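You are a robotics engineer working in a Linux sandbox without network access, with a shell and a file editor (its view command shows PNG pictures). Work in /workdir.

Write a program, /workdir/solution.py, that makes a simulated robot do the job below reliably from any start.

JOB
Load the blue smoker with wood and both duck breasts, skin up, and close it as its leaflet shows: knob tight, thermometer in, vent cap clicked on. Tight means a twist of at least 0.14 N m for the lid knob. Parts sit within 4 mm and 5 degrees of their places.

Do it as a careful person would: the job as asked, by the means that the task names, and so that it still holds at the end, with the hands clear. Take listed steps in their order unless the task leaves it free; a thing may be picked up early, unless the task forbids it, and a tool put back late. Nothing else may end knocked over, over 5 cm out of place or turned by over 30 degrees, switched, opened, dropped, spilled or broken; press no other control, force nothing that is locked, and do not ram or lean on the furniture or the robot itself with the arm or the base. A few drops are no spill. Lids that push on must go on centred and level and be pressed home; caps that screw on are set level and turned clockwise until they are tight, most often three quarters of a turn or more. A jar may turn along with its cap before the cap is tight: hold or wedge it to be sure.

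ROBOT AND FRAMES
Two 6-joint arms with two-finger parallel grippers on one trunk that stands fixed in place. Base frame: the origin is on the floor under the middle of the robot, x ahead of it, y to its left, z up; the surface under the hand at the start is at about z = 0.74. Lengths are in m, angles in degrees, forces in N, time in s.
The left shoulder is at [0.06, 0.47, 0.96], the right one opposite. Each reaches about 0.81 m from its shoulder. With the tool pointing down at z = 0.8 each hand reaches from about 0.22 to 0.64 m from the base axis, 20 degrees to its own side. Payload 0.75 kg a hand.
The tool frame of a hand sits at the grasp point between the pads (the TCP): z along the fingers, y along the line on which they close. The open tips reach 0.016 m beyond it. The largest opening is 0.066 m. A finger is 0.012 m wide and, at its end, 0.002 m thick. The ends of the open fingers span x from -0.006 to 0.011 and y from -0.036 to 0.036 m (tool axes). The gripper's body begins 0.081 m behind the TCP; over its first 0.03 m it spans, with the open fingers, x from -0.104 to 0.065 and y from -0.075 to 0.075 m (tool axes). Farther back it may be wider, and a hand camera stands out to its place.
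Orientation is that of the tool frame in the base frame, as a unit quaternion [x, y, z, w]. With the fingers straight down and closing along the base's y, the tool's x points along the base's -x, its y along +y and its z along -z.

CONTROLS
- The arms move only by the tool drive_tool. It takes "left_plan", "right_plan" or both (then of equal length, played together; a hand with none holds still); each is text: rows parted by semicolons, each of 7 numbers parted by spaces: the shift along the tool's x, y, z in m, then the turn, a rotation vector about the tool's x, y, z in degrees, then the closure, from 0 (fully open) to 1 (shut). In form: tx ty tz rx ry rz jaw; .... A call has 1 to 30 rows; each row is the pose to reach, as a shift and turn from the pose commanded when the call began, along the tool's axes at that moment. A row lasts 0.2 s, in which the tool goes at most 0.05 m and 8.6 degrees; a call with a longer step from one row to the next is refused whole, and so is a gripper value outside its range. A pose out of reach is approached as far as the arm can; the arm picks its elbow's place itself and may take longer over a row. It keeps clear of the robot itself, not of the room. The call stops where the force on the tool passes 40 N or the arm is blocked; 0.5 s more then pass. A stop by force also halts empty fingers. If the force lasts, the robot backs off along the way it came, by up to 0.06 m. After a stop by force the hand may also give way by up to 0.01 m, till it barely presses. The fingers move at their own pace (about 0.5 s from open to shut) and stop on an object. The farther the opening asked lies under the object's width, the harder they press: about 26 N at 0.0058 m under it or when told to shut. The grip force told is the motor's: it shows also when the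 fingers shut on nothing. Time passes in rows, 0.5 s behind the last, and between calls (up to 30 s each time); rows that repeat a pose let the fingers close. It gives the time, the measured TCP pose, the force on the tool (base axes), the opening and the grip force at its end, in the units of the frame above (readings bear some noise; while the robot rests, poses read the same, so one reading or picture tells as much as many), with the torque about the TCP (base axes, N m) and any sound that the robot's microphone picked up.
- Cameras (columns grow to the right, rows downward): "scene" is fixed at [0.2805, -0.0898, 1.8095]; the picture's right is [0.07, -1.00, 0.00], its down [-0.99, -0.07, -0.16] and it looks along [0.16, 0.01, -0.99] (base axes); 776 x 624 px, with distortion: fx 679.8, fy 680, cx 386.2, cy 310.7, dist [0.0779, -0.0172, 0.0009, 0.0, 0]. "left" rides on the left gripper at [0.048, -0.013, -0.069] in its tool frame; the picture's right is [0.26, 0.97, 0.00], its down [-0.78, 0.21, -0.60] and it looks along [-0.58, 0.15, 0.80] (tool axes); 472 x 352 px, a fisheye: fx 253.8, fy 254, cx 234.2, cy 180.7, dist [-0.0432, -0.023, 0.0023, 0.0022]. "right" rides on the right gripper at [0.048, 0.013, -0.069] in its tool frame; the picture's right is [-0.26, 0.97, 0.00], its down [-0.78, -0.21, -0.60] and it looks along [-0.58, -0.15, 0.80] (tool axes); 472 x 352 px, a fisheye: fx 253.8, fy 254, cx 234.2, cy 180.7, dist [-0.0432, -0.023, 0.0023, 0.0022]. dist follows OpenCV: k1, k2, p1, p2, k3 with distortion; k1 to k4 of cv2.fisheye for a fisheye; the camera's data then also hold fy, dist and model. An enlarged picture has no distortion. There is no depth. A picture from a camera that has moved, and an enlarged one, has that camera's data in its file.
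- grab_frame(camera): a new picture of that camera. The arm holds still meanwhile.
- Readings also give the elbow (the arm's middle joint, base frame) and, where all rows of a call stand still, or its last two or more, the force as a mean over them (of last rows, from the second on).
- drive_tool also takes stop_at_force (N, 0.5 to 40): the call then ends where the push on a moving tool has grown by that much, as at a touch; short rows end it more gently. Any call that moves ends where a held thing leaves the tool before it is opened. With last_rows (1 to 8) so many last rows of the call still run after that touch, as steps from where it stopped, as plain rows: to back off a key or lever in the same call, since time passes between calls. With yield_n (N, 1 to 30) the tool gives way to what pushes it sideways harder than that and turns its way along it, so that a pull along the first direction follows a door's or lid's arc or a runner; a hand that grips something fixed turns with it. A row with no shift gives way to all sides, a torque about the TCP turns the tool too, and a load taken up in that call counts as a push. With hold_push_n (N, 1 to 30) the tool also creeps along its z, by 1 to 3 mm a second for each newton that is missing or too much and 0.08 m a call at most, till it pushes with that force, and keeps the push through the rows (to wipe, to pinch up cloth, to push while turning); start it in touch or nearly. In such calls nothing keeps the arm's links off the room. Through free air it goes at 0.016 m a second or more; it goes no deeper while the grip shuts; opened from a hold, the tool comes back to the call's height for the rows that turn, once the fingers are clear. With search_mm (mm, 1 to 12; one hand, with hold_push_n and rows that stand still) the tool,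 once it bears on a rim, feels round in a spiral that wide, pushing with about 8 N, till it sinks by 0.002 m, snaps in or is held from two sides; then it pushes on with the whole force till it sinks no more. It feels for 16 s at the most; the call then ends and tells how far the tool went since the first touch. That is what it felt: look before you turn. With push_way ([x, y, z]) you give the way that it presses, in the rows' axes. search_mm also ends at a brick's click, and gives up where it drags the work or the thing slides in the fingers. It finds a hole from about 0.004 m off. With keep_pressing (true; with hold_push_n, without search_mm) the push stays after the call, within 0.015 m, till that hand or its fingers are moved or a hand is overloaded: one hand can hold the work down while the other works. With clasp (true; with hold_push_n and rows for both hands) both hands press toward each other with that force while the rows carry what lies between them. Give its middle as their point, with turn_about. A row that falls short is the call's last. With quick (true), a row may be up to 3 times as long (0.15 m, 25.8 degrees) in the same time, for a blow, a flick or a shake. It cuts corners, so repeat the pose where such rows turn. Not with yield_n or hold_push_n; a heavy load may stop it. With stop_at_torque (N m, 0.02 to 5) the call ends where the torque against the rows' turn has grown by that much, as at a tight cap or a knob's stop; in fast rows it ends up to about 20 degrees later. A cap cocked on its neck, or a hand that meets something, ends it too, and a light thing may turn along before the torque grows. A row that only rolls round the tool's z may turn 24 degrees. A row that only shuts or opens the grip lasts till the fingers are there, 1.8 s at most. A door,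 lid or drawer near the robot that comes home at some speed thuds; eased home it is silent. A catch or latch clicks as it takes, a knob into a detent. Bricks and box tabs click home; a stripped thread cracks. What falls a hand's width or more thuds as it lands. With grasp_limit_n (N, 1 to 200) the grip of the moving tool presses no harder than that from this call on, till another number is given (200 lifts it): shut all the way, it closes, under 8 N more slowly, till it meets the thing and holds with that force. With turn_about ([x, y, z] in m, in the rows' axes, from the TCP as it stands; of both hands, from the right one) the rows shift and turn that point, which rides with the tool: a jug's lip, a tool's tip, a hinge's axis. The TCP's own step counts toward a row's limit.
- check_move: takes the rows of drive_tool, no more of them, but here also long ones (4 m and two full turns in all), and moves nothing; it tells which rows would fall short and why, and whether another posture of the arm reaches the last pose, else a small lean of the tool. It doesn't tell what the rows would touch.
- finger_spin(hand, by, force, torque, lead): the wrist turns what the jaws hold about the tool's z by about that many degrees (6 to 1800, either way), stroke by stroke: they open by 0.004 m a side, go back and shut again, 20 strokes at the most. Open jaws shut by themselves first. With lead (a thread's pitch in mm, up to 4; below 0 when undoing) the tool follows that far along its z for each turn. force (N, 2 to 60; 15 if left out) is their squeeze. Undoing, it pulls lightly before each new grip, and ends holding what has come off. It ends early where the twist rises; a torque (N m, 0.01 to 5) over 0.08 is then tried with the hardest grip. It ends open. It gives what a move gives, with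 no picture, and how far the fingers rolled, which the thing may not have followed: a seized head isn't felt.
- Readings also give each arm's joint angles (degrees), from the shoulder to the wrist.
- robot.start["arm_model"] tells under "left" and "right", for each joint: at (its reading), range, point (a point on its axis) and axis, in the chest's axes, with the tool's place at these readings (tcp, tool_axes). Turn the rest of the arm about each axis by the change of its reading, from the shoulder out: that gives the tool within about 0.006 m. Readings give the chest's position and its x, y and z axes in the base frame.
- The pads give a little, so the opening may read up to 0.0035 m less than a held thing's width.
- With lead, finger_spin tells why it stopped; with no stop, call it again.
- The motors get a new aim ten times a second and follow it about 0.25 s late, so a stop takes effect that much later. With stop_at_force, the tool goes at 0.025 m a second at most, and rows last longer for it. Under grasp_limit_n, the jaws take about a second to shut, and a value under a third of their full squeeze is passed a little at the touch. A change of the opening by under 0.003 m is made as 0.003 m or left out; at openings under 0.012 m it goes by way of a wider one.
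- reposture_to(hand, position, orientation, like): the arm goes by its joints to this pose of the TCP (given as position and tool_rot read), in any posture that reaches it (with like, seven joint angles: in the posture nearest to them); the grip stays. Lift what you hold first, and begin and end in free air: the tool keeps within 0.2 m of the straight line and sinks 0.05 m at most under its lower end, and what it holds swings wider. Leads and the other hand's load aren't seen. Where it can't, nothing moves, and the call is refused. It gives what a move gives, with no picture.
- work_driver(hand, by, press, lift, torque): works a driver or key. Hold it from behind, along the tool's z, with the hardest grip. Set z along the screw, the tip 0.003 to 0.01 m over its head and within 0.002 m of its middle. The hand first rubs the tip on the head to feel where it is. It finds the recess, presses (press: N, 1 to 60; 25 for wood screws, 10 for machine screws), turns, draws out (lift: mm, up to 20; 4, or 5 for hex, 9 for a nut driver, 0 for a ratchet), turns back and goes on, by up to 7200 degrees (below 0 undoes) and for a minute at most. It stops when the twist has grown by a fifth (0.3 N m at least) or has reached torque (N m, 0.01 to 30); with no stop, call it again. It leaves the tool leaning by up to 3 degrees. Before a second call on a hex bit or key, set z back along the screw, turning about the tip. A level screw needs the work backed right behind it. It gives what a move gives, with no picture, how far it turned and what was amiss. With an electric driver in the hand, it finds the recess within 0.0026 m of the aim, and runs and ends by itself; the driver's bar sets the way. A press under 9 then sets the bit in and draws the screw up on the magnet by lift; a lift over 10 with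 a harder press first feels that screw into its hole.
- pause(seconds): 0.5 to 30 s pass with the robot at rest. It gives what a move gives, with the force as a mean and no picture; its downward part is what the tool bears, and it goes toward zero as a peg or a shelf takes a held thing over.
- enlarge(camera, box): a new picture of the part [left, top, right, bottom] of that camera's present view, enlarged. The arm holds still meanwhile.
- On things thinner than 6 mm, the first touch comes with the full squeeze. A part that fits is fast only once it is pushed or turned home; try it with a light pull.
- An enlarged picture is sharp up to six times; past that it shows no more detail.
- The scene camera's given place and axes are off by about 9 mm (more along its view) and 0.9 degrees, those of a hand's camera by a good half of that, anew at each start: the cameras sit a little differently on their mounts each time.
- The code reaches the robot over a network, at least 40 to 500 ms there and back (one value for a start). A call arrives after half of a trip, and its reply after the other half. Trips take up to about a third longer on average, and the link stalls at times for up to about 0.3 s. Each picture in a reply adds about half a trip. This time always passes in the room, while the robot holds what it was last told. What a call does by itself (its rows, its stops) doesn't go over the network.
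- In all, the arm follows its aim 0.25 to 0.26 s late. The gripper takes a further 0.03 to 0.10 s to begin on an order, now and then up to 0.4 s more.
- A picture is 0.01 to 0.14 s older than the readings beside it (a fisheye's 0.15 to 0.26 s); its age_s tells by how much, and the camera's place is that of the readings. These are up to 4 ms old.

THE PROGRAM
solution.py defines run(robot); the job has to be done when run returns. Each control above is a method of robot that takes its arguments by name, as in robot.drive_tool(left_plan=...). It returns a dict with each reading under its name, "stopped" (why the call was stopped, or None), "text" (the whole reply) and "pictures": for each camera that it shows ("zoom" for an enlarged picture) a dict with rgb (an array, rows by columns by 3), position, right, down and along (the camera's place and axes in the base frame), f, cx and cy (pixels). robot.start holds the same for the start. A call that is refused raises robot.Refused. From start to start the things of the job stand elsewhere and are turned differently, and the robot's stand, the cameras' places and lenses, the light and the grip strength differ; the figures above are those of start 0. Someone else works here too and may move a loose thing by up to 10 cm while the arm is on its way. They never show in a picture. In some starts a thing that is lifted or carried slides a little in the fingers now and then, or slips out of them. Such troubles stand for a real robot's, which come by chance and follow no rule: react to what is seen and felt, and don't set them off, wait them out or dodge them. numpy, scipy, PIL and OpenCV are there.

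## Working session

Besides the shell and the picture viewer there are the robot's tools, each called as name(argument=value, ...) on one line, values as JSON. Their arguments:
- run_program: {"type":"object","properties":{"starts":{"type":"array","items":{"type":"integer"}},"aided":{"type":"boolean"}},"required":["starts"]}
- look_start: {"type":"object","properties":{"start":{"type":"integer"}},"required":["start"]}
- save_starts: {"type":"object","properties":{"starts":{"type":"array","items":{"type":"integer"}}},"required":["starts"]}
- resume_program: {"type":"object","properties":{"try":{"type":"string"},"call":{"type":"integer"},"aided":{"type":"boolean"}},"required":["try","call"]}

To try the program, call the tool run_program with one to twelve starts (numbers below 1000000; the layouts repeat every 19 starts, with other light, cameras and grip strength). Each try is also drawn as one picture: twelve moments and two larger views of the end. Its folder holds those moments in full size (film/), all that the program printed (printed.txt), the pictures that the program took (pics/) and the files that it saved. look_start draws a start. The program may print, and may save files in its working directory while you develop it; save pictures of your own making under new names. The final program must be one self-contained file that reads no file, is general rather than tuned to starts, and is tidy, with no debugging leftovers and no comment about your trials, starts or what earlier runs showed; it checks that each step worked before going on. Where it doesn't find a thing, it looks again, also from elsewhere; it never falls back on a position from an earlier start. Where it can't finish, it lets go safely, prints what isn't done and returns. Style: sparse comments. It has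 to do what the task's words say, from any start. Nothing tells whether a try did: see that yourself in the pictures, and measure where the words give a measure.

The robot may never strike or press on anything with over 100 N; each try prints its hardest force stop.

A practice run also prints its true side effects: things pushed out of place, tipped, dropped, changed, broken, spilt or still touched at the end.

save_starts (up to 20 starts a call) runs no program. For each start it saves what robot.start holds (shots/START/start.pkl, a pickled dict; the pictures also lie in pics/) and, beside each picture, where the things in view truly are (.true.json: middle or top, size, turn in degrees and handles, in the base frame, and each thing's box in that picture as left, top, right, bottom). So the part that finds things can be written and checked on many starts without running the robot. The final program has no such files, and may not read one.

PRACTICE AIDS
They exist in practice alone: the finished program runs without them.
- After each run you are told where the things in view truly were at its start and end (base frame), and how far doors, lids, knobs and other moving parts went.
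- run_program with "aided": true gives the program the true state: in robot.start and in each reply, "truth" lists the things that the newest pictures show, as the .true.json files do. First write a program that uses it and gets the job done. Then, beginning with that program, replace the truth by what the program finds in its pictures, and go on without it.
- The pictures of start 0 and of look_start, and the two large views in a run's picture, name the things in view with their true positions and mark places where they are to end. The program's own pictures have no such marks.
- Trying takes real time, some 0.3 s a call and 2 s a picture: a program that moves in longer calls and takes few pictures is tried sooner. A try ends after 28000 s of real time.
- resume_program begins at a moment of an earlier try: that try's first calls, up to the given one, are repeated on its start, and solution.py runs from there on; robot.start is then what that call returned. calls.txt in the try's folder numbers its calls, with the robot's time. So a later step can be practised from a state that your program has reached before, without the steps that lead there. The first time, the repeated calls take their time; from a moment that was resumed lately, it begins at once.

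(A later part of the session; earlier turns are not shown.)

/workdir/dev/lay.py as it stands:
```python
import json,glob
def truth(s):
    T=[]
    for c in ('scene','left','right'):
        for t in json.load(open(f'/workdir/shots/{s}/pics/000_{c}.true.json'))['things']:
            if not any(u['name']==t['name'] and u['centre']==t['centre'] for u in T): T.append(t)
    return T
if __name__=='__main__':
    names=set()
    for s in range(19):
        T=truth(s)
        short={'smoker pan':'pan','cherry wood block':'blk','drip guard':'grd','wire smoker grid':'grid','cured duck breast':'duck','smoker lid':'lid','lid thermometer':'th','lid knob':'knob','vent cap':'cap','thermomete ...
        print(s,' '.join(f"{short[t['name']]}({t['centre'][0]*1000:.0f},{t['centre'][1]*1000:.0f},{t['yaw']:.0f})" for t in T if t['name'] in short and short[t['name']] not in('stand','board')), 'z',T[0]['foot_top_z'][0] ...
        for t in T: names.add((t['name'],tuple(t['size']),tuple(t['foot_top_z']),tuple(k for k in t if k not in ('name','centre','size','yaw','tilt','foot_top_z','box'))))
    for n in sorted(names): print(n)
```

```bash
cd /workdir/dev; pkill -f mc.py; cat mc1.txt mc2.txt | wc -l; grep -v " ok" mc1.txt mc2.txt | cut -c1-260 | head -40; cat build.sh; cat main_a.py; cat mc.py; cat rep.sh; cat fin.py
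```

```text
223
mc1.txt:49 11 31s !!! no hand can bring the stand back 21 **stand>(369,-70)** stand>r(180,0,8)(260,-215,-90)c0 block 2>r(-3,0,8)(395,-185,-4)c0 guard>r(90,30,10)(335,-500,180)c3 drag pan l(92,45,8)(582,-33) drag pan r(90,35,8)(579,-52) drag pan r(180,20,7)(345
mc1.txt:82 6 12s !!! no hand can bring the grid 13 stand>l(180,5,8)(275,175,-90)c1 block 1>r(-3,0,8)(425,-125,80)c0 block 2>l(-93,0,8)(290,280,125)c0 drag guard l(91,45,10)(478,16) guard>l(91,35,10)(260,-185,180)c6 drag pan l(91,30,8)(568,11) drag pan l(0,25,7
mc1.txt:94 18 10s left ['put the stand back'] 22 **stand>(362,-107)** stand>r(180,0,8)(260,-5,-90)c0 guard>r(-90,20,10)(305,-410,0)c1 drag pan r(90,35,8)(582,-144) drag pan r(0,6,7)(322,-144) drag pan r(0,0,7)(298,-144) bl:r(0,8)114/98 bl:r(0,8)102/107 bl:r(5,
mc1.txt:108 13 22s !!! no hand can bring the stand back 22 **stand>(377,17)** stand>l(0,5,8)(275,160,-90)c0 knob>r(45,0,8)(260,-140,-124)c0 drag guard l(91,45,10)(459,12) guard>r(-91,20,10)(335,-395,180)c3 drag pan l(90,40,8)(580,0) drag pan r(-179,25,7)(345,0
mc2.txt:158 6 14s !!! no hand can bring the stand back 21 **stand>(359,16)** stand>l(180,0,8)(305,175,-90)c0 block 1>r(-3,0,8)(425,-125,80)c0 block 2>l(87,0,8)(320,280,125)c0 drag guard l(91,45,10)(478,16) guard>l(91,35,10)(260,-185,180)c6 drag pan l(91,30,8)(
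mc2.txt:200 10 22s !!! no hand can bring the stand back 22 **stand>(357,5)** stand>l(0,5,8)(260,160,-90)c0 block 1>r(-3,20,8)(410,-125,74)c2 drag guard l(91,45,10)(469,24) guard>r(90,30,10)(305,-335,-90)c7 drag pan l(89,40,8)(589,17) drag pan l(1,30,7)(347,17)
mc2.txt:214 5 22s !!! no hand can bring the stand back 21 **stand>(379,32)** stand>r(0,15,8)(395,-155,-90)c1 block 3>l(-3,0,8)(260,130,-24)c0 drag guard r(89,45,10)(482,-48) guard>r(-90,15,10)(305,-365,180)c1 drag pan l(91,40,8)(582,0) drag pan l(-1,25,7)(345,
mc2.txt:215 6 28s !!! no hand can bring the duck 15 stand>l(180,5,8)(275,175,-90)c1 block 1>r(-3,0,8)(425,-125,80)c0 block 2>l(-93,0,8)(290,280,125)c0 drag guard l(91,45,10)(478,16) guard>l(91,35,10)(260,-185,180)c6 drag pan l(91,30,8)(568,11) drag pan l(0,25,
mc2.txt:220 11 32s !!! no hand can bring the duck 14 stand>r(0,5,8)(260,-215,-90)c0 block 2>r(-3,0,8)(395,-185,-4)c0 guard>r(90,30,10)(335,-500,180)c3 drag pan l(92,45,8)(582,-33) drag pan r(90,35,8)(579,-52) drag pan r(180,20,7)(345,-52) drag pan r(0,10,7)(29
mc2.txt:222 13 21s left ['put the stand back'] 24 **stand>(339,42)** stand>l(0,0,8)(290,160,-90)c0 knob>r(45,0,8)(260,-140,-124)c0 drag guard l(91,45,10)(459,12) guard>r(-91,20,10)(335,-395,180)c3 drag pan l(90,40,8)(580,0) drag pan r(-179,25,7)(345,0) drag pa
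mc2.txt:226 17 33s !!! no hand can bring the duck 15 stand>r(180,5,8)(260,-245,-90)c0 block 1>r(-3,0,8)(335,-215,10)c0 block 3>r(-3,0,8)(425,-215,41)c0 guard>r(90,35,10)(335,-485,180)c4 drag pan l(92,45,8)(595,-12) drag pan r(89,40,8)(581,-101) drag pan r(0,6,
mc2.txt:227 18 12s left ['put the stand back'] 22 **stand>(333,-158)** stand>r(180,0,8)(260,10,-90)c0 guard>r(-90,20,10)(305,-410,0)c1 drag pan r(90,35,8)(582,-144) drag pan r(0,6,7)(322,-144) drag pan r(0,0,7)(298,-144) bl:r(0,8)114/98 bl:r(0,8)102/107 bl:r(5
#!/bin/bash
# build.sh [dev main [RUN CALL]]  -> solution.py ; without argument the final file
cd /workdir
if [ -n "$1" ]; then cat src/[a-y]_*.py dev/devpre.py dev/$1 > solution.py; if [ -n "$2" ]; then echo "RESUME=('$2',$3)" >> solution.py; else echo "RESUME=None" >> solution.py; fi; else cat src/[a-z]_*.py | grep -v '# DEV$' > solution.py; fi
python3 -c "import ast;ast.parse(open('/workdir/solution.py').read())" && wc -l solution.py

def run(robot):
    robot=Spy(robot)
    j=_JOB[0]=load_state(Job,robot,*RESUME) if RESUME else Job(robot)
    do_job(j); trace('END real',round(time.time()-_T0),'cpu',round(time.process_time()))
# Monte Carlo of the planner with one thing moved by 50..100 mm at a random step
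from dry import *
import copy
class MC(Dry):
    n=0
    def event(s,t):
        s.n+=1
        if s.n!=s.when: return
        rng=s.rng
        if t.parent: t=t.parent
        if t.slot or (t.sort=='pan' and any(o.slot for o in s.things.values())): s.when+=1; return
        T=t.place(); lay=s.layout(t)
        for _ in range(300):
            d=rz(rng.uniform(0,360))[:2,0]*rng.uniform(50,100); U=flat(*(T[:2,3]+d),yaw_of(T)+rng.normal(0,3))
            o=apply(U,t.kind.wire)
            if U[0,3]<max(T[0,3]+20,500 if t.kind.size.max()<120 else 620) and U[0,3]<625 and o[:,0].min()>190 and s.is_bare(o) and clearance(t.kind,U,lay)>10 and clearance(t.kind,raised(U,-5),lay)>10:
                t.attach(None,U,[1]*6); s.out.append(f'**{t.name}>({U[0,3]:.0f},{U[1,3]:.0f})**'); raise Trouble('moved')
        s.when+=1
    def set_aside(s,t,plan,via=()): s.event(t); super().set_aside(t,plan)
    def drag(s,t,ch,goal): s.event(t); super().drag(t,ch,goal)
    def grasp(s,arm,t,hold): s.event(t); super().grasp(arm,t,hold)
    def survey(s): pass
    def inspect(s): pass
    def tighten(s): s.tight=True; plan_touch(s.arms,s.things['knob'],KNOB_RIM,s.layout(s.things['knob']))
    def snap(s): s.snapped=True; plan_touch(s.arms,s.things['cap'],CAP_TOP,s.layout(s.things['cap']))
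def save_state(*a): pass
import lib; lib.save_state=save_state
def mc(seed,verbose=False):
    rng=np.random.default_rng(seed); st=seed%19
    r=R(); r.start=pickle.load(open(f'/workdir/shots/{st}/start.pkl','rb')); j=MC(r); seed_truth(j,truth(st)); j.out=[]; t0=time.time()
    j.edge=j.things['lid'].place()[1,3]+85; j.py=j.things['pan'].place()[1,3]; j.ymin=-300 if st==6 else -600
    j.rng=rng; j.when=int(rng.choice([1,2,3,4,5,6,7,8,1,2,3,4,9,10,11,12,13,14,15,16,17]))
    for a in j.arms: a.calibrated=True
    j.things['stand'].origin=1; j.home=j.things['stand'].place(); res='loop'
    for _ in range(45):
        try:
            if not j.step(): res='ok' if not j.left_to_do() else 'left %s'%j.left_to_do(); break
        except Trouble as e:
            if str(e)!='moved': res='!!! '+str(e); break
            if j.out[-1].startswith('**stand') and not any(o.startswith('stand>') for o in j.out): j.home=j.things['stand'].place()
    print(seed,st,'%.0fs'%(time.time()-t0),res,len(j.out),' '.join(j.out if verbose or res!='ok' else [o for o in j.out if '**' in o]).replace(', ',','),flush=True)
    return j
if __name__=='__main__':
    for seed in range(int(sys.argv[1]),int(sys.argv[2])): mc(seed)
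#!/bin/bash
# rep.sh RUNDIRPREFIX : short report
for d in /workdir/runs/$1*; do echo "== $d"; grep -E "GRASP|REST|INSPECT|!!!|END|STROKE|twist|stopped" $d/trace.txt | sed -E 's/([0-9]\.[0-9])[0-9]+/\1/g; s/ +/ /g' | cut -c1-${2:-110}; done
# fin.py RUNPREFIX.. : true final places of the parts in aided runs
import re,glob,sys,pickle,numpy as np
from lib import NAMES,wrap,SLOTS
num=lambda s:[float(x) for x in re.findall(r'-?\d+\.?\d*',s)]
for d in sorted(sum((glob.glob(f'/workdir/runs/{p}*') for p in sys.argv[1:]),[])):
    last={};L=open(d+'/trace.txt').read().split('\n')
    for a,b in zip(L,L[1:]):
        if 'INSPECT' in a and 'true rel' in b:
            n=re.match(r'\d+ INSPECT ([a-z]+( \d\b(?!\.))?)',a).group(1); v=num(b.split('true rel')[1]); last[n]=v+[num(b.split(' true ')[1])[0]]
    o=[]
    for n,v in last.items():
        s=n.split()[0]; sl=min([k for k in SLOTS if k[0]==s],key=lambda k:abs(k[2]-v[1]))
        o.append('%s %.1f/%d%s'%(s[:2],np.linalg.norm([v[0],v[1]-sl[2],v[2]-sl[3]+(4 if s=='knob' else 1.5*(s=='cap'))]),0 if s in('knob','cap') else abs(wrap(v[3],180)),'/t%d'%v[4] if v[4] else ''))
    st=[]
    for f in sorted(glob.glob(d+'/shot*.pkl')):
        if len(st)>0 and f<sorted(glob.glob(d+'/shot*.pkl'))[-25]: continue
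        t=[t for t in pickle.load(open(f,'rb'))['truth'] if t['name']=='thermometer stand']
        if t: st.append(t[0])
    s='stand %.0f/%.0f'%(1000*np.linalg.norm(np.subtract(st[0]['centre'],st[-1]['centre'])),wrap(st[0]['yaw']-st[-1]['yaw'])) if len(st)>1 else ''
    print(d.split('/')[-1],' '.join(o),s,'tw',[num(l)[-1] for l in L if ' twist ' in l][-1:])
```

```bash
cd /workdir/dev; cat dry.py; cat devpre.py
```

```text
# planner dry run on the 19 layouts
from lib import *
from lay import truth
class Dry(Job):
    def is_bare(s,o): return o[:,1].max()<s.edge-10 and not ((o[:,0]>405)&(o[:,1]<s.py-375)).any() and o[:,1].min()>s.ymin
    def shove(s,t,ch,goal): s.drag(t,[h for h in ch if h.point@(inv(t.place())@goal)[:3,3]<0],goal)
    def set_aside(s,t,plan,via=()):
        c,arm,hold,goal=plan; s.out.append(f"{t.name}>{arm.name[0]}{hold.note[:3]}({goal[0,3]:.0f},{goal[1,3]:.0f},{yaw_of(goal):.0f})c{c:.0f}"); t.attach(None,goal,[1]*6)
    def drag(s,t,ch,goal):
        p=plan_drag(s.arms,t,ch,goal,s.layout(t))
        if not p: raise Trouble('drag '+t.name)
        arm,hold,end=p; s.out.append(f"drag {t.name} {arm.name[0]}{hold.note[:3]}({end[0,3]:.0f},{end[1,3]:.0f})"); t.attach(None,end,[1]*6)
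    def grasp(s,arm,t,hold): s.g=t,hold
    def put(s,arm,b,goal):
        t,hold=s.g; s.out.append(f"{t.name[:2]}:{arm.name[0]}{hold.note[1:]}{ik(arm.side,t.place()@hold.T)[2]:.0f}/{ik(arm.side,b.place()@goal@hold.T)[2]:.0f}"); t.attach(b,goal,[1]*6)
def dry(st,shake=None):
    r=R(); r.start=pickle.load(open(f'/workdir/shots/{st}/start.pkl','rb')); j=Dry(r); seed_truth(j,truth(st)); j.out=[]; t0=time.time()
    j.edge=j.things['lid'].place()[1,3]+85; j.py=j.things['pan'].place()[1,3]; j.ymin=-300 if st==6 else -600
    j.home=j.things['stand'].place()
    if shake: shake(j)
    try:
        for _ in range(16):
            if not j.fetch_pan(): break
        else: raise Trouble('loop')
        for _ in range(16):
            if j.open_slots(): j.load(j.open_slots()[0])
        for _ in range(5):
            if not j.stand_is_home(45,27): j.return_stand()
        j.out.append('home %s'%between(j.things['stand'].place(),j.home)[[0,1,5]].round())
    except Trouble as e: j.out.append('!!! '+str(e))
    print(st,'%.0fs'%(time.time()-t0),' '.join(j.out).replace(', ',','),flush=True)
if __name__=='__main__':
    for st in (map(int,sys.argv[1:]) if sys.argv[1:] else range(19)): dry(st)
import pickle, time, os
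np.set_printoptions(precision=1, suppress=True, linewidth=200)
DBG = []; _N = [0]; _TRUTH = []; _T0 = time.time()
NAMES={'smoker pan':'pan','cherry wood block':'block','drip guard':'guard','wire smoker grid':'grid','cured duck breast':'duck','smoker lid':'lid','lid thermometer':'thermometer','lid knob':'knob','vent cap':'cap','thermometer stand':'stand','narrow meat board':'board'}
_CALLS = [0]; _JOB = [None]
def trace(*a):
    with open('trace.txt', 'a') as f: print(_CALLS[0], *a, file=f)
def brief(r):
    t = r['text'].split('\n'); i = [k for k, l in enumerate(t) if l.startswith('chest axes')]
    return ' | '.join(l for l in (t[i[0] + 1:] if i else t) if not l.startswith(('truth', 'stops so far')))[:400]
def mark(shot):
    _N[0] += 1; shot.n = _N[0]; return _N[0]
def keep(shot):
    if shot is None: return
    pickle.dump(dict(lens=shot.lens, T=shot.T, free=np.packbits(shot.free), dbg=[(u, w) for s, u, w in DBG if s is shot], truth=list(_TRUTH), state={t.name: (t.sort, t.place(), t.parent and t.parent.name) for t in _JOB[0].things.values()}, arms=[(a.q, a.width, a.place()) for a in _JOB[0].arms]), open('shot%03d.pkl' % shot.n, 'wb')); DBG.clear()
def tpose(t): return flat(t['centre'][0]*1000, t['centre'][1]*1000, t['yaw'], t['foot_top_z'][0]*1000)
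def true_of(thing):
    c = [t for t in _TRUTH if NAMES.get(t['name']) == thing.sort]
    return min(c, key=lambda t: norm(np.array(t['centre'][:2]) * 1000 - thing.place()[:2, 3])) if c else None
def audit(world, thing, other):
    mid = lambda t: apply(t.place(), [0, 0, t.kind.size[2] / 2])
    a = true_of(thing); b = true_of(other) if isinstance(other, Thing) else None
    if not a: return
    e = mid(thing) - np.array(a['centre']) * 1000; dy = yaw_of(thing.place()) - a['yaw']; rel = ''
    if b:
        e = e - (mid(other) - np.array(b['centre']) * 1000); dy -= yaw_of(other.place()) - b['yaw']
        rel = 'true rel %s yaw %.1f' % (rz(-b['yaw']) @ (np.array(a['centre']) - b['centre']) * 1000 + [0, 0, (other.kind.size[2] - thing.kind.size[2]) / 2], wrap(a['yaw'] - b['yaw']))
    trace('  AUDIT', thing.name, 'vs', other.name if b else 'world', 'err', e, 'yaw %.1f' % wrap(dy, 180), 'tilt est %.1f true' % tilt_of(thing.place()), a['tilt'], rel)
class Spy:
    def __init__(s, robot): s.robot = robot; s.start = robot.start; s.Refused = robot.Refused; _TRUTH[:] = robot.start.get('truth', [])
    def __getattr__(s, name):
        def call(**k):
            r = getattr(s.robot, name)(**k); _CALLS[0] += 1
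            if 'truth' in r and r.get('pictures'): _TRUTH[:] = r['truth']
            return r
        return call
def seed_truth(job, truth, noise=0):
    count = {}
    for t in truth:
        sort = NAMES.get(t['name'])
        if not sort: continue
        count[sort] = count.get(sort, 0) + 1
        name = f'{sort} {count[sort]}' if sort in ('block', 'duck') else sort
        th = job.things[name]; th.attach(None, tpose(t), [1.5, 1.5, .3, .1, .1, 1.5])
    if not job.things['board'].found:
        a, b = (job.things[f'duck {k}'].place() for k in (1, 2)); m = (a + b)[:3, 3] / 2; d = (a - b)[:2, 3] * np.sign(b[1, 3] - a[1, 3])
        th = job.things['board']; th.attach(None, flat(m[0], m[1], np.degrees(np.arctan2(d[1], d[0]))), [1.5, 1.5, .3, .1, .1, 1.5])
    for n in ('cap', 'thermometer'):
        th = job.things[n]; th.rest(job.things['stand'], th.place()[2, 3] - TABLE, .7, 1)
def save_state(job, tag):
    d = dict(calls=_CALLS[0], belief=job.belief.__dict__, things=[(t.name, {k: v for k, v in t.__dict__.items() if k not in ('belief', 'kind', 'parent', 'origin', 'sighting')}, t.parent and t.parent.name) for t in job.things.values()],
             arms=[{k: (v and v.name if k == 'held' else v) for k, v in a.__dict__.items() if k not in ('robot', 'belief', 'reply', 'hold')} for a in job.arms],
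             job={k: v for k, v in job.__dict__.items() if isinstance(v, (np.ndarray, float, int, str)) and k != 'tones'}, lens=job.overview.lens)
    pickle.dump(d, open('state%03d.pkl' % _CALLS[0], 'wb')); trace('STATE', tag)
def load_state(cls, robot, run, call):
    import glob
    d = pickle.load(open(glob.glob('/workdir/runs/%s*/state%03d.pkl' % (run, call))[0], 'rb'))
    robot.start = dict(robot.start, pictures={'scene': d['lens']}); job = cls(robot); job.belief.__dict__.update(d['belief']); job.__dict__.update(d['job']); _CALLS[0] = d['calls']
    for n, v, _ in d['things']: job.things[n].__dict__.update(v)
    every = job.things | {a.name: a for a in job.arms}
    for n, _, p in d['things']: job.things[n].parent = every.get(p)
    if job.things['pan'].parent: job.things['lid'].kind = CLOSED
    for a, v in zip(job.arms, d['arms']): a.__dict__.update(v); a.held = every.get(a.held); a.reply = robot.start
    return job
```

```bash
cd /workdir; dev/build.sh main_a.py
```

```text
2327 solution.py
```

run_program(starts=[115,116,117,118,119,120,121,122], aided=true)

```text
start 115: the program ran to its end; ended at 1459 s after 884 calls; force stops 0; side effects: none; picture: runs/040_start115/film.png
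truly, at the start (base frame, m): smoker pan middle [0.591, 0.065, 0.771], turned -91.0 degrees; cherry wood block middle [0.47, -0.051, 0.748], turned 79.0 degrees; cherry wood block middle [0.353, -0.181, 0.748], turned 134.0 degrees; cherry wood block middle [0.369, -0.258, 0.748], turned -73.0 degrees; drip guard middle [0.602, -0.085, 0.758], turned -89.0 degrees; wire smoker grid middle [0.544, -0.238, 0.755], turned -87.0 degrees; cured duck breast middle [0.424, 0.248, 0.761], turned -104.0 degrees; cured duck breast middle [0.395, 0.107, 0.761], turned -100.0 degrees; smoker lid middle [0.589, 0.232, 0.766], turned -89.0 degrees; lid thermometer middle [0.398, -0.06, 0.772], turned -85.0 degrees; lid knob middle [0.295, -0.261, 0.754], turned 142.0 degrees; vent cap middle [0.402, -0.1, 0.788], turned 95.0 degrees; thermometer stand middle [0.4, -0.078, 0.76], turned -85.0 degrees; narrow meat board middle [0.409, 0.178, 0.744], turned -102.0 degrees; smoked duck chunk middle [0.449, -0.374, 0.762], turned 99.0 degrees; smoked duck chunk middle [0.523, -0.374, 0.762], turned 90.0 degrees
truly, at the end (base frame, m): smoker pan middle [0.294, -0.055, 0.771], turned -90.0 degrees; smoker lid middle [0.294, -0.054, 0.821], turned -90.0 degrees; lid thermometer middle [0.378, -0.053, 0.835], turned -91.0 degrees; lid knob middle [0.294, -0.054, 0.849], turned 44.0 degrees; vent cap middle [0.224, -0.054, 0.844], turned 136.0 degrees
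Setback: the guard is not where it was.
The guard is 3.7 mm and 0.2 degrees off its place.
The smoker is loaded and closed.

start 116: the program ran to its end; ended at 1349 s after 883 calls; force stops 0; side effects: none; picture: runs/040_start116/film.png
truly, at the start (base frame, m): smoker pan middle [0.603, 0.077, 0.771], turned -92.0 degrees; cherry wood block middle [0.347, -0.001, 0.748], turned 99.0 degrees; cherry wood block middle [0.378, -0.324, 0.748], turned -120.0 degrees; cherry wood block middle [0.277, -0.161, 0.748], turned 34.0 degrees; drip guard middle [0.57, -0.08, 0.758], turned -86.0 degrees; wire smoker grid middle [0.528, -0.241, 0.755], turned -82.0 degrees; cured duck breast middle [0.432, 0.269, 0.761], turned -92.0 degrees; cured duck breast middle [0.431, 0.125, 0.761], turned -88.0 degrees; smoker lid middle [0.6, 0.255, 0.766], turned 90.0 degrees; lid thermometer middle [0.406, -0.068, 0.772], turned -60.0 degrees; lid knob middle [0.298, -0.283, 0.754], turned 64.0 degrees; vent cap middle [0.427, -0.103, 0.788], turned 120.0 degrees; narrow meat board middle [0.432, 0.197, 0.744], turned -90.0 degrees; thermometer stand middle [0.416, -0.084, 0.76], turned -60.0 degrees
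truly, at the end (base frame, m): smoker pan middle [0.3, -0.035, 0.771], turned -90.0 degrees; smoker lid middle [0.3, -0.034, 0.821], turned -90.0 degrees; lid thermometer middle [0.383, -0.033, 0.835], turned -91.0 degrees; lid knob middle [0.3, -0.034, 0.849], turned -30.0 degrees; vent cap middle [0.23, -0.035, 0.844], turned 133.0 degrees
The block is 2.7 mm and 1.6 degrees off its place.
The smoker is loaded and closed.

start 117: the program ran to its end; ended at 1216 s after 847 calls; force stops 0; side effects: none; picture: runs/040_start117/film.png
truly, at the start (base frame, m): smoker pan middle [0.587, 0.065, 0.771], turned -88.0 degrees; cherry wood block middle [0.383, -0.21, 0.748], turned -95.0 degrees; cherry wood block middle [0.33, -0.077, 0.748], turned -69.0 degrees; cherry wood block middle [0.439, -0.209, 0.748], turned 155.0 degrees; drip guard middle [0.583, -0.099, 0.758], turned -91.0 degrees; wire smoker grid middle [0.599, -0.25, 0.755], turned -88.0 degrees; cured duck breast middle [0.394, 0.267, 0.761], turned -85.0 degrees; cured duck breast middle [0.412, 0.124, 0.761], turned -81.0 degrees; smoker lid middle [0.591, 0.261, 0.766], turned -96.0 degrees; lid thermometer middle [0.441, -0.072, 0.772], turned -107.0 degrees; lid knob middle [0.294, -0.327, 0.754], turned 175.0 degrees; vent cap middle [0.429, -0.11, 0.788], turned 73.0 degrees; narrow meat board middle [0.403, 0.196, 0.744], turned -83.0 degrees; thermometer stand middle [0.436, -0.089, 0.76], turned -107.0 degrees
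truly, at the end (base frame, m): smoker pan middle [0.294, -0.039, 0.771], turned -89.0 degrees; smoker lid middle [0.295, -0.039, 0.821], turned -89.0 degrees; lid thermometer middle [0.379, -0.037, 0.835], turned -90.0 degrees; lid knob middle [0.295, -0.039, 0.849], turned 139.0 degrees; vent cap middle [0.225, -0.04, 0.844], turned 137.0 degrees
The smoker is loaded and closed.

start 118: the program ran to its end; ended at 1348 s after 909 calls; force stops 0; side effects: none; picture: runs/040_start118/film.png
truly, at the start (base frame, m): smoker pan middle [0.61, 0.065, 0.771], turned -88.0 degrees; cherry wood block middle [0.331, -0.005, 0.748], turned -20.0 degrees; cherry wood block middle [0.519, -0.069, 0.748], turned -132.0 degrees; cherry wood block middle [0.594, -0.057, 0.748], turned 55.0 degrees; drip guard middle [0.305, -0.191, 0.758], turned -16.0 degrees; wire smoker grid middle [0.571, -0.202, 0.755], turned -94.0 degrees; cured duck breast middle [0.425, 0.246, 0.761], turned -89.0 degrees; cured duck breast middle [0.433, 0.102, 0.761], turned -85.0 degrees; smoker lid middle [0.597, 0.243, 0.766], turned -92.0 degrees; lid thermometer middle [0.431, -0.053, 0.772], turned -85.0 degrees; lid knob middle [0.424, -0.285, 0.754], turned 83.0 degrees; vent cap middle [0.435, -0.093, 0.788], turned 95.0 degrees; thermometer stand middle [0.432, -0.071, 0.76], turned -85.0 degrees; narrow meat board middle [0.429, 0.174, 0.744], turned -87.0 degrees; smoked duck chunk middle [0.449, -0.374, 0.762], turned 99.0 degrees; smoked duck chunk middle [0.523, -0.374, 0.762], turned 90.0 degrees
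truly, at the end (base frame, m): smoker pan middle [0.296, -0.054, 0.771], turned -90.0 degrees; smoker lid middle [0.296, -0.054, 0.821], turned -90.0 degrees; lid thermometer middle [0.379, -0.053, 0.835], turned -90.0 degrees; lid knob middle [0.296, -0.054, 0.849], turned -4.0 degrees; vent cap middle [0.226, -0.054, 0.844], turned 131.0 degrees
Setback: the left arm stopped: out of reach.
Setback: the left arm stopped: out of reach.
The smoker is loaded and closed.

start 119: the program ran to its end; ended at 1496 s after 836 calls; force stops 0; side effects: none; picture: runs/040_start119/film.png
truly, at the start (base frame, m): smoker pan middle [0.599, 0.115, 0.771], turned -82.0 degrees; cherry wood block middle [0.339, 0.116, 0.748], turned 110.0 degrees; cherry wood block middle [0.426, -0.236, 0.748], turned 125.0 degrees; cherry wood block middle [0.318, 0.031, 0.748], turned -24.0 degrees; drip guard middle [0.612, -0.048, 0.758], turned -90.0 degrees; wire smoker grid middle [0.592, -0.2, 0.755], turned -91.0 degrees; cured duck breast middle [0.431, 0.302, 0.761], turned -92.0 degrees; cured duck breast middle [0.431, 0.158, 0.761], turned -88.0 degrees; smoker lid middle [0.587, 0.299, 0.766], turned -87.0 degrees; lid thermometer middle [0.421, 0.024, 0.772], turned -77.0 degrees; lid knob middle [0.325, -0.191, 0.754], turned 115.0 degrees; vent cap middle [0.43, -0.014, 0.788], turned 103.0 degrees; thermometer stand middle [0.425, 0.007, 0.76], turned -77.0 degrees; narrow meat board middle [0.431, 0.23, 0.744], turned -90.0 degrees; smoked duck chunk middle [0.449, -0.324, 0.762], turned 99.0 degrees; smoked duck chunk middle [0.523, -0.324, 0.762], turned 90.0 degrees
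truly, at the end (base frame, m): smoker pan middle [0.298, -0.009, 0.771], turned -89.0 degrees; smoker lid middle [0.299, -0.009, 0.821], turned -89.0 degrees; lid thermometer middle [0.382, -0.008, 0.835], turned -89.0 degrees; lid knob middle [0.299, -0.009, 0.849], turned 58.0 degrees; vent cap middle [0.229, -0.009, 0.844], turned 132.0 degrees
The smoker is loaded and closed.

start 120: the program ran to its end; ended at 1444 s after 977 calls; force stops 0; side effects: none; picture: runs/040_start120/film.png
truly, at the start (base frame, m): smoker pan middle [0.589, 0.183, 0.771], turned -97.0 degrees; cherry wood block middle [0.375, -0.054, 0.748], turned 80.0 degrees; cherry wood block middle [0.431, 0.106, 0.748], turned 125.0 degrees; cherry wood block middle [0.367, -0.139, 0.748], turned -65.0 degrees; drip guard middle [0.608, 0.016, 0.758], turned -98.0 degrees; wire smoker grid middle [0.606, -0.142, 0.755], turned -87.0 degrees; cured duck breast middle [0.416, 0.374, 0.761], turned -93.0 degrees; cured duck breast middle [0.414, 0.23, 0.761], turned -89.0 degrees; smoker lid middle [0.592, 0.356, 0.766], turned -87.0 degrees; lid thermometer middle [0.426, 0.038, 0.772], turned -129.0 degrees; lid knob middle [0.344, -0.227, 0.754], turned -109.0 degrees; vent cap middle [0.4, 0.007, 0.788], turned 51.0 degrees; thermometer stand middle [0.414, 0.024, 0.76], turned -129.0 degrees; narrow meat board middle [0.415, 0.302, 0.744], turned -91.0 degrees; smoked duck chunk middle [0.449, -0.274, 0.762], turned 99.0 degrees; smoked duck chunk middle [0.523, -0.274, 0.762], turned 90.0 degrees
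truly, at the end (base frame, m): smoker pan middle [0.298, 0.012, 0.771], turned -91.0 degrees; smoker lid middle [0.299, 0.012, 0.821], turned -91.0 degrees; lid thermometer middle [0.382, 0.01, 0.835], turned -91.0 degrees; lid knob middle [0.299, 0.012, 0.849], turned 156.0 degrees; vent cap middle [0.229, 0.012, 0.844], turned 89.0 degrees
Setback: the duck is not where it was.
Setback: the fingers closed to 0 mm on the knob.
The smoker is loaded and closed.

start 121: the program ran to its end; ended at 1505 s after 908 calls; force stops 0; side effects: none; picture: runs/040_start121/film.png
truly, at the start (base frame, m): smoker pan middle [0.596, 0.069, 0.771], turned -81.0 degrees; cherry wood block middle [0.358, -0.097, 0.748], turned 112.0 degrees; cherry wood block middle [0.451, -0.285, 0.748], turned -169.0 degrees; cherry wood block middle [0.365, -0.152, 0.748], turned 63.0 degrees; drip guard middle [0.604, -0.093, 0.758], turned -94.0 degrees; wire smoker grid middle [0.599, -0.249, 0.755], turned -85.0 degrees; cured duck breast middle [0.41, 0.262, 0.761], turned -93.0 degrees; cured duck breast middle [0.406, 0.118, 0.761], turned -89.0 degrees; smoker lid middle [0.597, 0.245, 0.766], turned -90.0 degrees; lid thermometer middle [0.426, -0.021, 0.772], turned -90.0 degrees; lid knob middle [0.298, -0.074, 0.754], turned -139.0 degrees; vent cap middle [0.425, -0.061, 0.788], turned 90.0 degrees; narrow meat board middle [0.408, 0.19, 0.744], turned -91.0 degrees; thermometer stand middle [0.426, -0.039, 0.76], turned -90.0 degrees
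truly, at the end (base frame, m): smoker pan middle [0.297, -0.038, 0.771], turned -90.0 degrees; smoker lid middle [0.297, -0.037, 0.821], turned -90.0 degrees; lid thermometer middle [0.381, -0.037, 0.835], turned -90.0 degrees; lid knob middle [0.297, -0.037, 0.849], turned -158.0 degrees; vent cap middle [0.227, -0.038, 0.844], turned 137.0 degrees
The block is 2.7 mm and 0.2 degrees off its place.
The duck is 2.6 mm and 1.5 degrees off its place.
Setback: the fingers closed to 0 mm on the knob.
The smoker is loaded and closed.

start 122: the program ran to its end; ended at 1273 s after 810 calls; force stops 0; side effects: none; picture: runs/040_start122/film.png
truly, at the start (base frame, m): smoker pan middle [0.586, -0.045, 0.771], turned -91.0 degrees; cherry wood block middle [0.399, -0.071, 0.748], turned 2.0 degrees; cherry wood block middle [0.344, -0.223, 0.748], turned 157.0 degrees; cherry wood block middle [0.325, -0.124, 0.748], turned 43.0 degrees; drip guard middle [0.593, -0.188, 0.758], turned -90.0 degrees; wire smoker grid middle [0.592, -0.342, 0.755], turned -84.0 degrees; cured duck breast middle [0.416, 0.175, 0.761], turned -93.0 degrees; cured duck breast middle [0.414, 0.031, 0.761], turned -89.0 degrees; smoker lid middle [0.596, 0.12, 0.766], turned -89.0 degrees; lid thermometer middle [0.449, -0.158, 0.772], turned -97.0 degrees; lid knob middle [0.337, -0.286, 0.754], turned -13.0 degrees; vent cap middle [0.444, -0.198, 0.788], turned 83.0 degrees; thermometer stand middle [0.447, -0.176, 0.76], turned -97.0 degrees; narrow meat board middle [0.415, 0.103, 0.744], turned -91.0 degrees
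truly, at the end (base frame, m): smoker pan middle [0.319, -0.124, 0.771], turned -91.0 degrees; smoker lid middle [0.32, -0.124, 0.821], turned -90.0 degrees; lid thermometer middle [0.403, -0.124, 0.835], turned -92.0 degrees; lid knob middle [0.32, -0.124, 0.849], turned -45.0 degrees; vent cap middle [0.25, -0.123, 0.844], turned 139.0 degrees
Setback: the right arm stopped: stopped in row 5 (right hand): the held thing left the tool; the commanded pose is now the measured one.
Setback: the right arm stopped: stopped in row 6 (right hand): the held thing left the tool; the commanded pose is now the measured one.
The smoker is loaded and closed.
```

```bash
cd /workdir/dev; python3 fin.py 040; for d in ../runs/040*; do echo "== $d"; grep -E '!!!' $d/trace.txt | cut -c1-200; done
```

```text
040_start115 bl 1.0/0 bl 1.0/0 bl 1.0/1 gu 2.0/1 gr 2.3/0 du 2.0/0 du 0.6/1 kn 0.0/0 ca 0.5/0 th 1.3/1 stand 32/10 tw [0.32]
040_start116 bl 1.4/1 bl 2.0/2 bl 1.4/1 gu 1.0/0 gr 1.1/0 du 2.1/1 du 0.6/1 kn 0.0/0 ca 0.5/0 th 1.2/1 stand 34/26 tw [0.31]
040_start117 bl 1.0/1 bl 1.0/0 bl 0.2/1 gu 1.0/0 gr 1.5/0 du 1.5/0 du 1.7/0 kn 0.0/0 ca 1.3/0 th 1.0/1 stand 32/-18 tw [0.32]
040_start118 bl 2.0/0 bl 1.0/1 bl 1.4/0 gu 1.0/0 gr 1.1/0 du 2.6/1 du 1.3/0 kn 0.0/0 ca 0.5/0 th 1.2/0 stand 39/5 tw [0.3]
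040_start119 bl 1.4/0 bl 1.0/1 bl 1.0/1 gu 2.0/0 gr 1.1/1 du 1.3/0 du 1.5/0 kn 0.0/0 ca 1.3/0 th 0.7/0 stand 35/8 tw [0.38]
040_start120 bl 2.0/1 bl 1.0/1 bl 2.8/1 gu 1.0/1 gr 1.5/1 du 1.1/0 du 1.9/1 kn 0.0/0 ca 0.5/0 th 0.8/0 stand 31/-26 tw [0.32]
040_start121 bl 0.2/1 bl 1.0/0 bl 1.0/1 gu 1.4/0 gr 1.1/0 du 1.5/0 du 0.6/1 kn 0.0/0 ca 0.5/0 th 0.9/0 stand 13/8 tw [0.31]
040_start122 bl 2.0/0 bl 1.0/2 bl 1.0/1 gu 1.4/1 gr 2.3/0 du 0.7/0 du 1.4/0 kn 0.0/0 ca 0.5/0 th 0.6/2 stand 48/-7 tw [0.33]
== ../runs/040_start115
373 !!! the guard is not where it was 
== ../runs/040_start116
== ../runs/040_start117
== ../runs/040_start118
394 !!! the left arm stopped: out of reach 
408 !!! the left arm stopped: out of reach 
== ../runs/040_start119
== ../runs/040_start120
486 !!! the duck is not where it was 
709 !!! the fingers closed to 0 mm on the knob 
== ../runs/040_start121
736 !!! the fingers closed to 0 mm on the knob 
== ../runs/040_start122
373 !!! the right arm stopped: stopped in row 5 (right hand): the held thing left the tool; the commanded pose is now the measured one 
488 !!! the right arm stopped: stopped in row 6 (right hand): the held thing left the tool; the commanded pose is now the measured one 
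```

```bash
cd /workdir/dev; cat tr.sh; ./tr.sh 040_start120 680 712 '.' 170 | grep -v "fit \|miss" | tail -50
```

```text
#!/bin/bash
# tr.sh RUN from to [regex] [cols]
awk -v a=$2 -v b=$3 '$1>=a && $1<=b' /workdir/runs/$1*/trace.txt | grep -E "${4:-.}" | sed -E 's/([0-9]\.[0-9]{2})[0-9]+/\1/g; s/ +/ /g; s/\[ /[/g' | cut -c1-${5:-170}
680 play left 3 dev [-0.1 1.7 0.4 0.1 0.1 0.1] F [-1.7 2.3 -3.1] w 51.7 {'grasp_limit_n': 200} 
681 play left 15 dev [-0. 1.7 0.3 -0. 0. 0.7] F [0.3 -1.7 -2.2] w 51.7 {} 
682 play left 5 dev [-0.1 1.7 0.4 -0.2 -0.2 0.2] F [4.4 -11.5 0.1] w 32.2 {'grasp_limit_n': 200} 
683 play left 29 dev [-0. 1.6 0.3 -0. 0.2 -0.3] F [0.1 -1. -0.2] w 32.2 {'stop_at_torque': 0.1} 
684 play left 3 dev [-0. 1.6 0.3 -0.1 0.2 0.1] F [-0.9 0.9 -2.3] w 52.2 {'grasp_limit_n': 200} 
685 play left 15 dev [-0. 1.6 0.3 -0.1 0. 0.7] F [3.6 -6.9 0.6] w 52.2 {} 
686 play left 5 dev [-0.1 1.6 0.3 -0.1 0. -0. ] F [-0.7 0.4 -0.5] w 31.5 {'grasp_limit_n': 200} 
687 play left 29 dev [-0. 1.5 0.3 0.1 0.1 -0.7] F [3.4 -7.8 0.4] w 31.5 {'stop_at_torque': 0.1} 
688 play left 3 dev [-0. 1.5 0.4 0. -0.2 -0.1] F [2.9 -4.8 -0.1] w 52.4 {'grasp_limit_n': 200} 
689 play left 14 dev [-0. 1.5 0.3 -0.1 0. 0.7] F [0.4 -1.8 -1.6] w 52.4 {} 
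690 play left 5 dev [-0.1 1.5 0.3 0. 0.1 -0. ] F [1. -1.7 0.1] w 31.1 {'grasp_limit_n': 200} 
691 play left 29 dev [0. 1.2 0.3 -0.2 0. -180. ] F [3.5 -8.1 2. ] w 0.0 {'stop_at_torque': 0.1} stopped in row 11 (left hand): the held thing left the tool; the commanded
691 STROKE stop -49.90 0.02
692 play left 1 dev [-0. 1.8 0.3 0.2 0. -0.4] F [-3.5 6.1 -1.4] w 0.0 {} 
692 twist -48.8 0.06
693 play left 1 dev [-0. 1.8 0.3 -0. -0. -0.3] F [1.9 -6.9 1. ] w 0.0 {} 
693 twist -47.2 0.01
694 play left 1 dev [-0. 1.8 0.3 0.2 0. -0.6] F [-1.6 1.3 0. ] w 0.0 {} 
694 twist -46.0 -0.01
695 play left 1 dev [-0. 1.8 0.3 0.2 0. -0.2] F [0.2 -3.1 1. ] w 0.0 {} 
695 twist -44.1 0.0
696 play left 1 dev [-0. 1.8 0.3 0.3 0. -0.4] F [-2.6 7. -1.4] w 0.0 {} 
696 twist -42.8 0.06
697 play left 1 dev [0. 1.8 0.3 -0. -0. -0.3] F [3.3 -7.4 2.2] w 0.0 {} 
697 twist -41.2 0.0
698 play left 1 dev [-0. 1.8 0.3 0.3 0. -0.6] F [-0.3 1.5 -0.5] w 0.0 {} 
698 twist -40.0 0.02
699 play left 1 dev [-0. 1.8 0.4 0.1 -0.2 -0.1] F [-2.2 3.2 -1.9] w 0.0 {} 
699 twist -38.0 0.02
700 play left 1 dev [-0. 1.8 0.5 0.1 -0.4 -0.3] F [1.8 -4.6 1.2] w 0.0 {} 
700 twist -36.7 0.05
701 play left 1 dev [-0. 1.8 0.3 0.1 0.2 -0.3] F [-0.8 2.6 0.3] w 0.0 {} 
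701 twist -35.2 -0.01
702 play left 1 dev [0. 1.8 0.3 0.3 0.1 -0.3] F [-3.5 5.9 -1.1] w 0.0 {} 
702 twist -33.7 0.03
703 play left 1 dev [-0. 1.8 0.4 0.1 -0.2 -0.2] F [2.3 -5. 0.8] w 0.0 {} 
703 twist -32.1 0.06
704 play left 1 dev [0. 1.8 0.3 0.1 0.2 -0.3] F [-6.8 10.7 -1.6] w 0.0 {} 
704 twist -30.7 -0.0
705 play left 1 dev [0. 1.8 0.2 0.1 -0. -0.4] F [4. -7.5 1.8] w 0.0 {} 
705 twist -29.3 0.06
706 play left 1 dev [0. 1.8 0.2 0.3 0.1 -0.4] F [-1.9 3.9 -0.4] w 0.0 {} 
706 twist -27.8 0.06
707 play left 3 dev [-0. 1.8 0.3 0.2 -0.2 -0.1] F [4.1 -8.4 1.5] w 51.7 {'grasp_limit_n': 200} 
708 play left 7 dev [-0. 1.8 0.3 0.1 0.1 0.6] F [-2.2 5.6 -2. ] w 51.7 {} 
709 play left 5 dev [-0. 1.8 0.4 0.2 -0.3 0.1] F [4.6 -8.8 1.9] w 0.0 {'grasp_limit_n': 200} 
709 !!! the fingers closed to 0 mm on the knob 
710 play left 3 dev [-0. 1.8 0.5 0. -0.3 0.2] F [0.8 -0.5 -0.3] w 42.8 {'grasp_limit_n': 200} 
711 play left 5 dev [-0. 3.2 1. 0.1 -0.5 -0.2] F [0.3 -0.9 -7.2] w 42.8 {} 
```

```bash
cd /workdir/dev; ./tr.sh 040_start121 715 738 '.' 170 | grep -v " miss \[" | tail -60
```

```text
715 play right 15 dev [0. 2.4 0.3 -0.1 0.2 0.6] F [5.1 8.8 -3.5] w 52.1 {} 
716 play right 5 dev [0. 2.4 0.3 0. -0.1 0.1] F [4.5 8.7 -0.1] w 34.2 {'grasp_limit_n': 200} 
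717 play right 29 dev [0.1 2.2 0.3 -0. -0. -0.4] F [3.8 7.3 0.8] w 34.2 {'stop_at_torque': 0.1} 
718 play right 3 dev [-0. 2.2 0.3 0.1 -0. -0.2] F [1.7 3.3 -3.3] w 52.3 {'grasp_limit_n': 200} 
719 play right 14 dev [0. 2.1 0.3 -0.1 -0.1 0.6] F [5. 11.9 -1.1] w 52.3 {} 
720 play right 5 dev [0.1 2. 0.3 -0.1 0.1 0.1] F [6.8 11.7 -0.5] w 34.2 {'grasp_limit_n': 200} 
721 play right 29 dev [0.1 1.8 0.3 0. 0.2 -0.6] F [2.7 5.9 0.5] w 34.0 {'stop_at_torque': 0.1} 
722 play right 3 dev [0.1 1.8 0.4 -0. -0. 0. ] F [6.3 12.1 -0.4] w 52.1 {'grasp_limit_n': 200} 
723 play right 15 dev [0.1 1.7 0.3 -0.1 0.1 0.6] F [2.9 5.3 -1.1] w 52.1 {} 
724 play right 5 dev [0.1 1.7 0.3 -0.1 0.1 0.3] F [-0.6 -0.5 0. ] w 33.0 {'grasp_limit_n': 200} 
725 play right 29 dev [0.1 1.7 0.3 0.2 0.1 -0.3] F [-0.9 -1.3 -1.1] w 32.5 {'stop_at_torque': 0.1} 
726 play right 3 dev [0.1 1.6 0.3 0.2 0.1 -0. ] F [1.2 2.9 -1.1] w 51.4 {'grasp_limit_n': 200} 
727 play right 14 dev [-0. 1.6 0.3 0.1 0.1 0.6] F [-2.1 -2.8 -2.6] w 51.4 {} 
728 play right 5 dev [-0. 1.6 0.2 0. 0.1 0.2] F [0.3 2.4 -0.4] w 32.1 {'grasp_limit_n': 200} 
729 play right 29 dev [0.1 1.6 0.2 0.2 0. -0.4] F [-2.9 -3.1 -0.5] w 31.7 {'stop_at_torque': 0.1} 
730 play right 3 dev [0.1 1.5 0.3 0.1 -0. -0.1] F [1.6 4.7 -0.8] w 51.9 {'grasp_limit_n': 200} 
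731 play right 14 dev [-0. 1.5 0.3 -0. 0.1 0.5] F [2.9 5. -0.4] w 51.9 {} 
732 play right 5 dev [0. 1.5 0.4 0. -0. 0.2] F [6. 10.3 2.1] w 31.7 {'grasp_limit_n': 200} 
733 play right 29 dev [0.1 1.4 0.3 0.2 0.1 -0.4] F [-0.1 -3.3 0.3] w 31.3 {'stop_at_torque': 0.1} 
734 play right 3 dev [0.1 1.4 0.3 0.2 -0. -0.1] F [3.3 5.3 0.2] w 52.3 {'grasp_limit_n': 200} 
735 play right 14 dev [0. 1.4 0.2 0. 0.1 0.6] F [-2.1 -3.2 -1. ] w 52.3 {} 
736 play right 5 dev [-0.1 1.2 0.3 0. 0.1 0.2] F [2.5 3.3 1.1] w 0.0 {'grasp_limit_n': 200} 
736 !!! the fingers closed to 0 mm on the knob 
737 play right 3 dev [-0.1 1.2 0.3 0. 0. -0.1] F [2.9 4.6 1.8] w 42.6 {'grasp_limit_n': 200} 
738 play right 5 dev [0.1 2.6 0.8 -0. -0.3 -0.2] F [-0.8 1.2 -8. ] w 42.6 {} 
```

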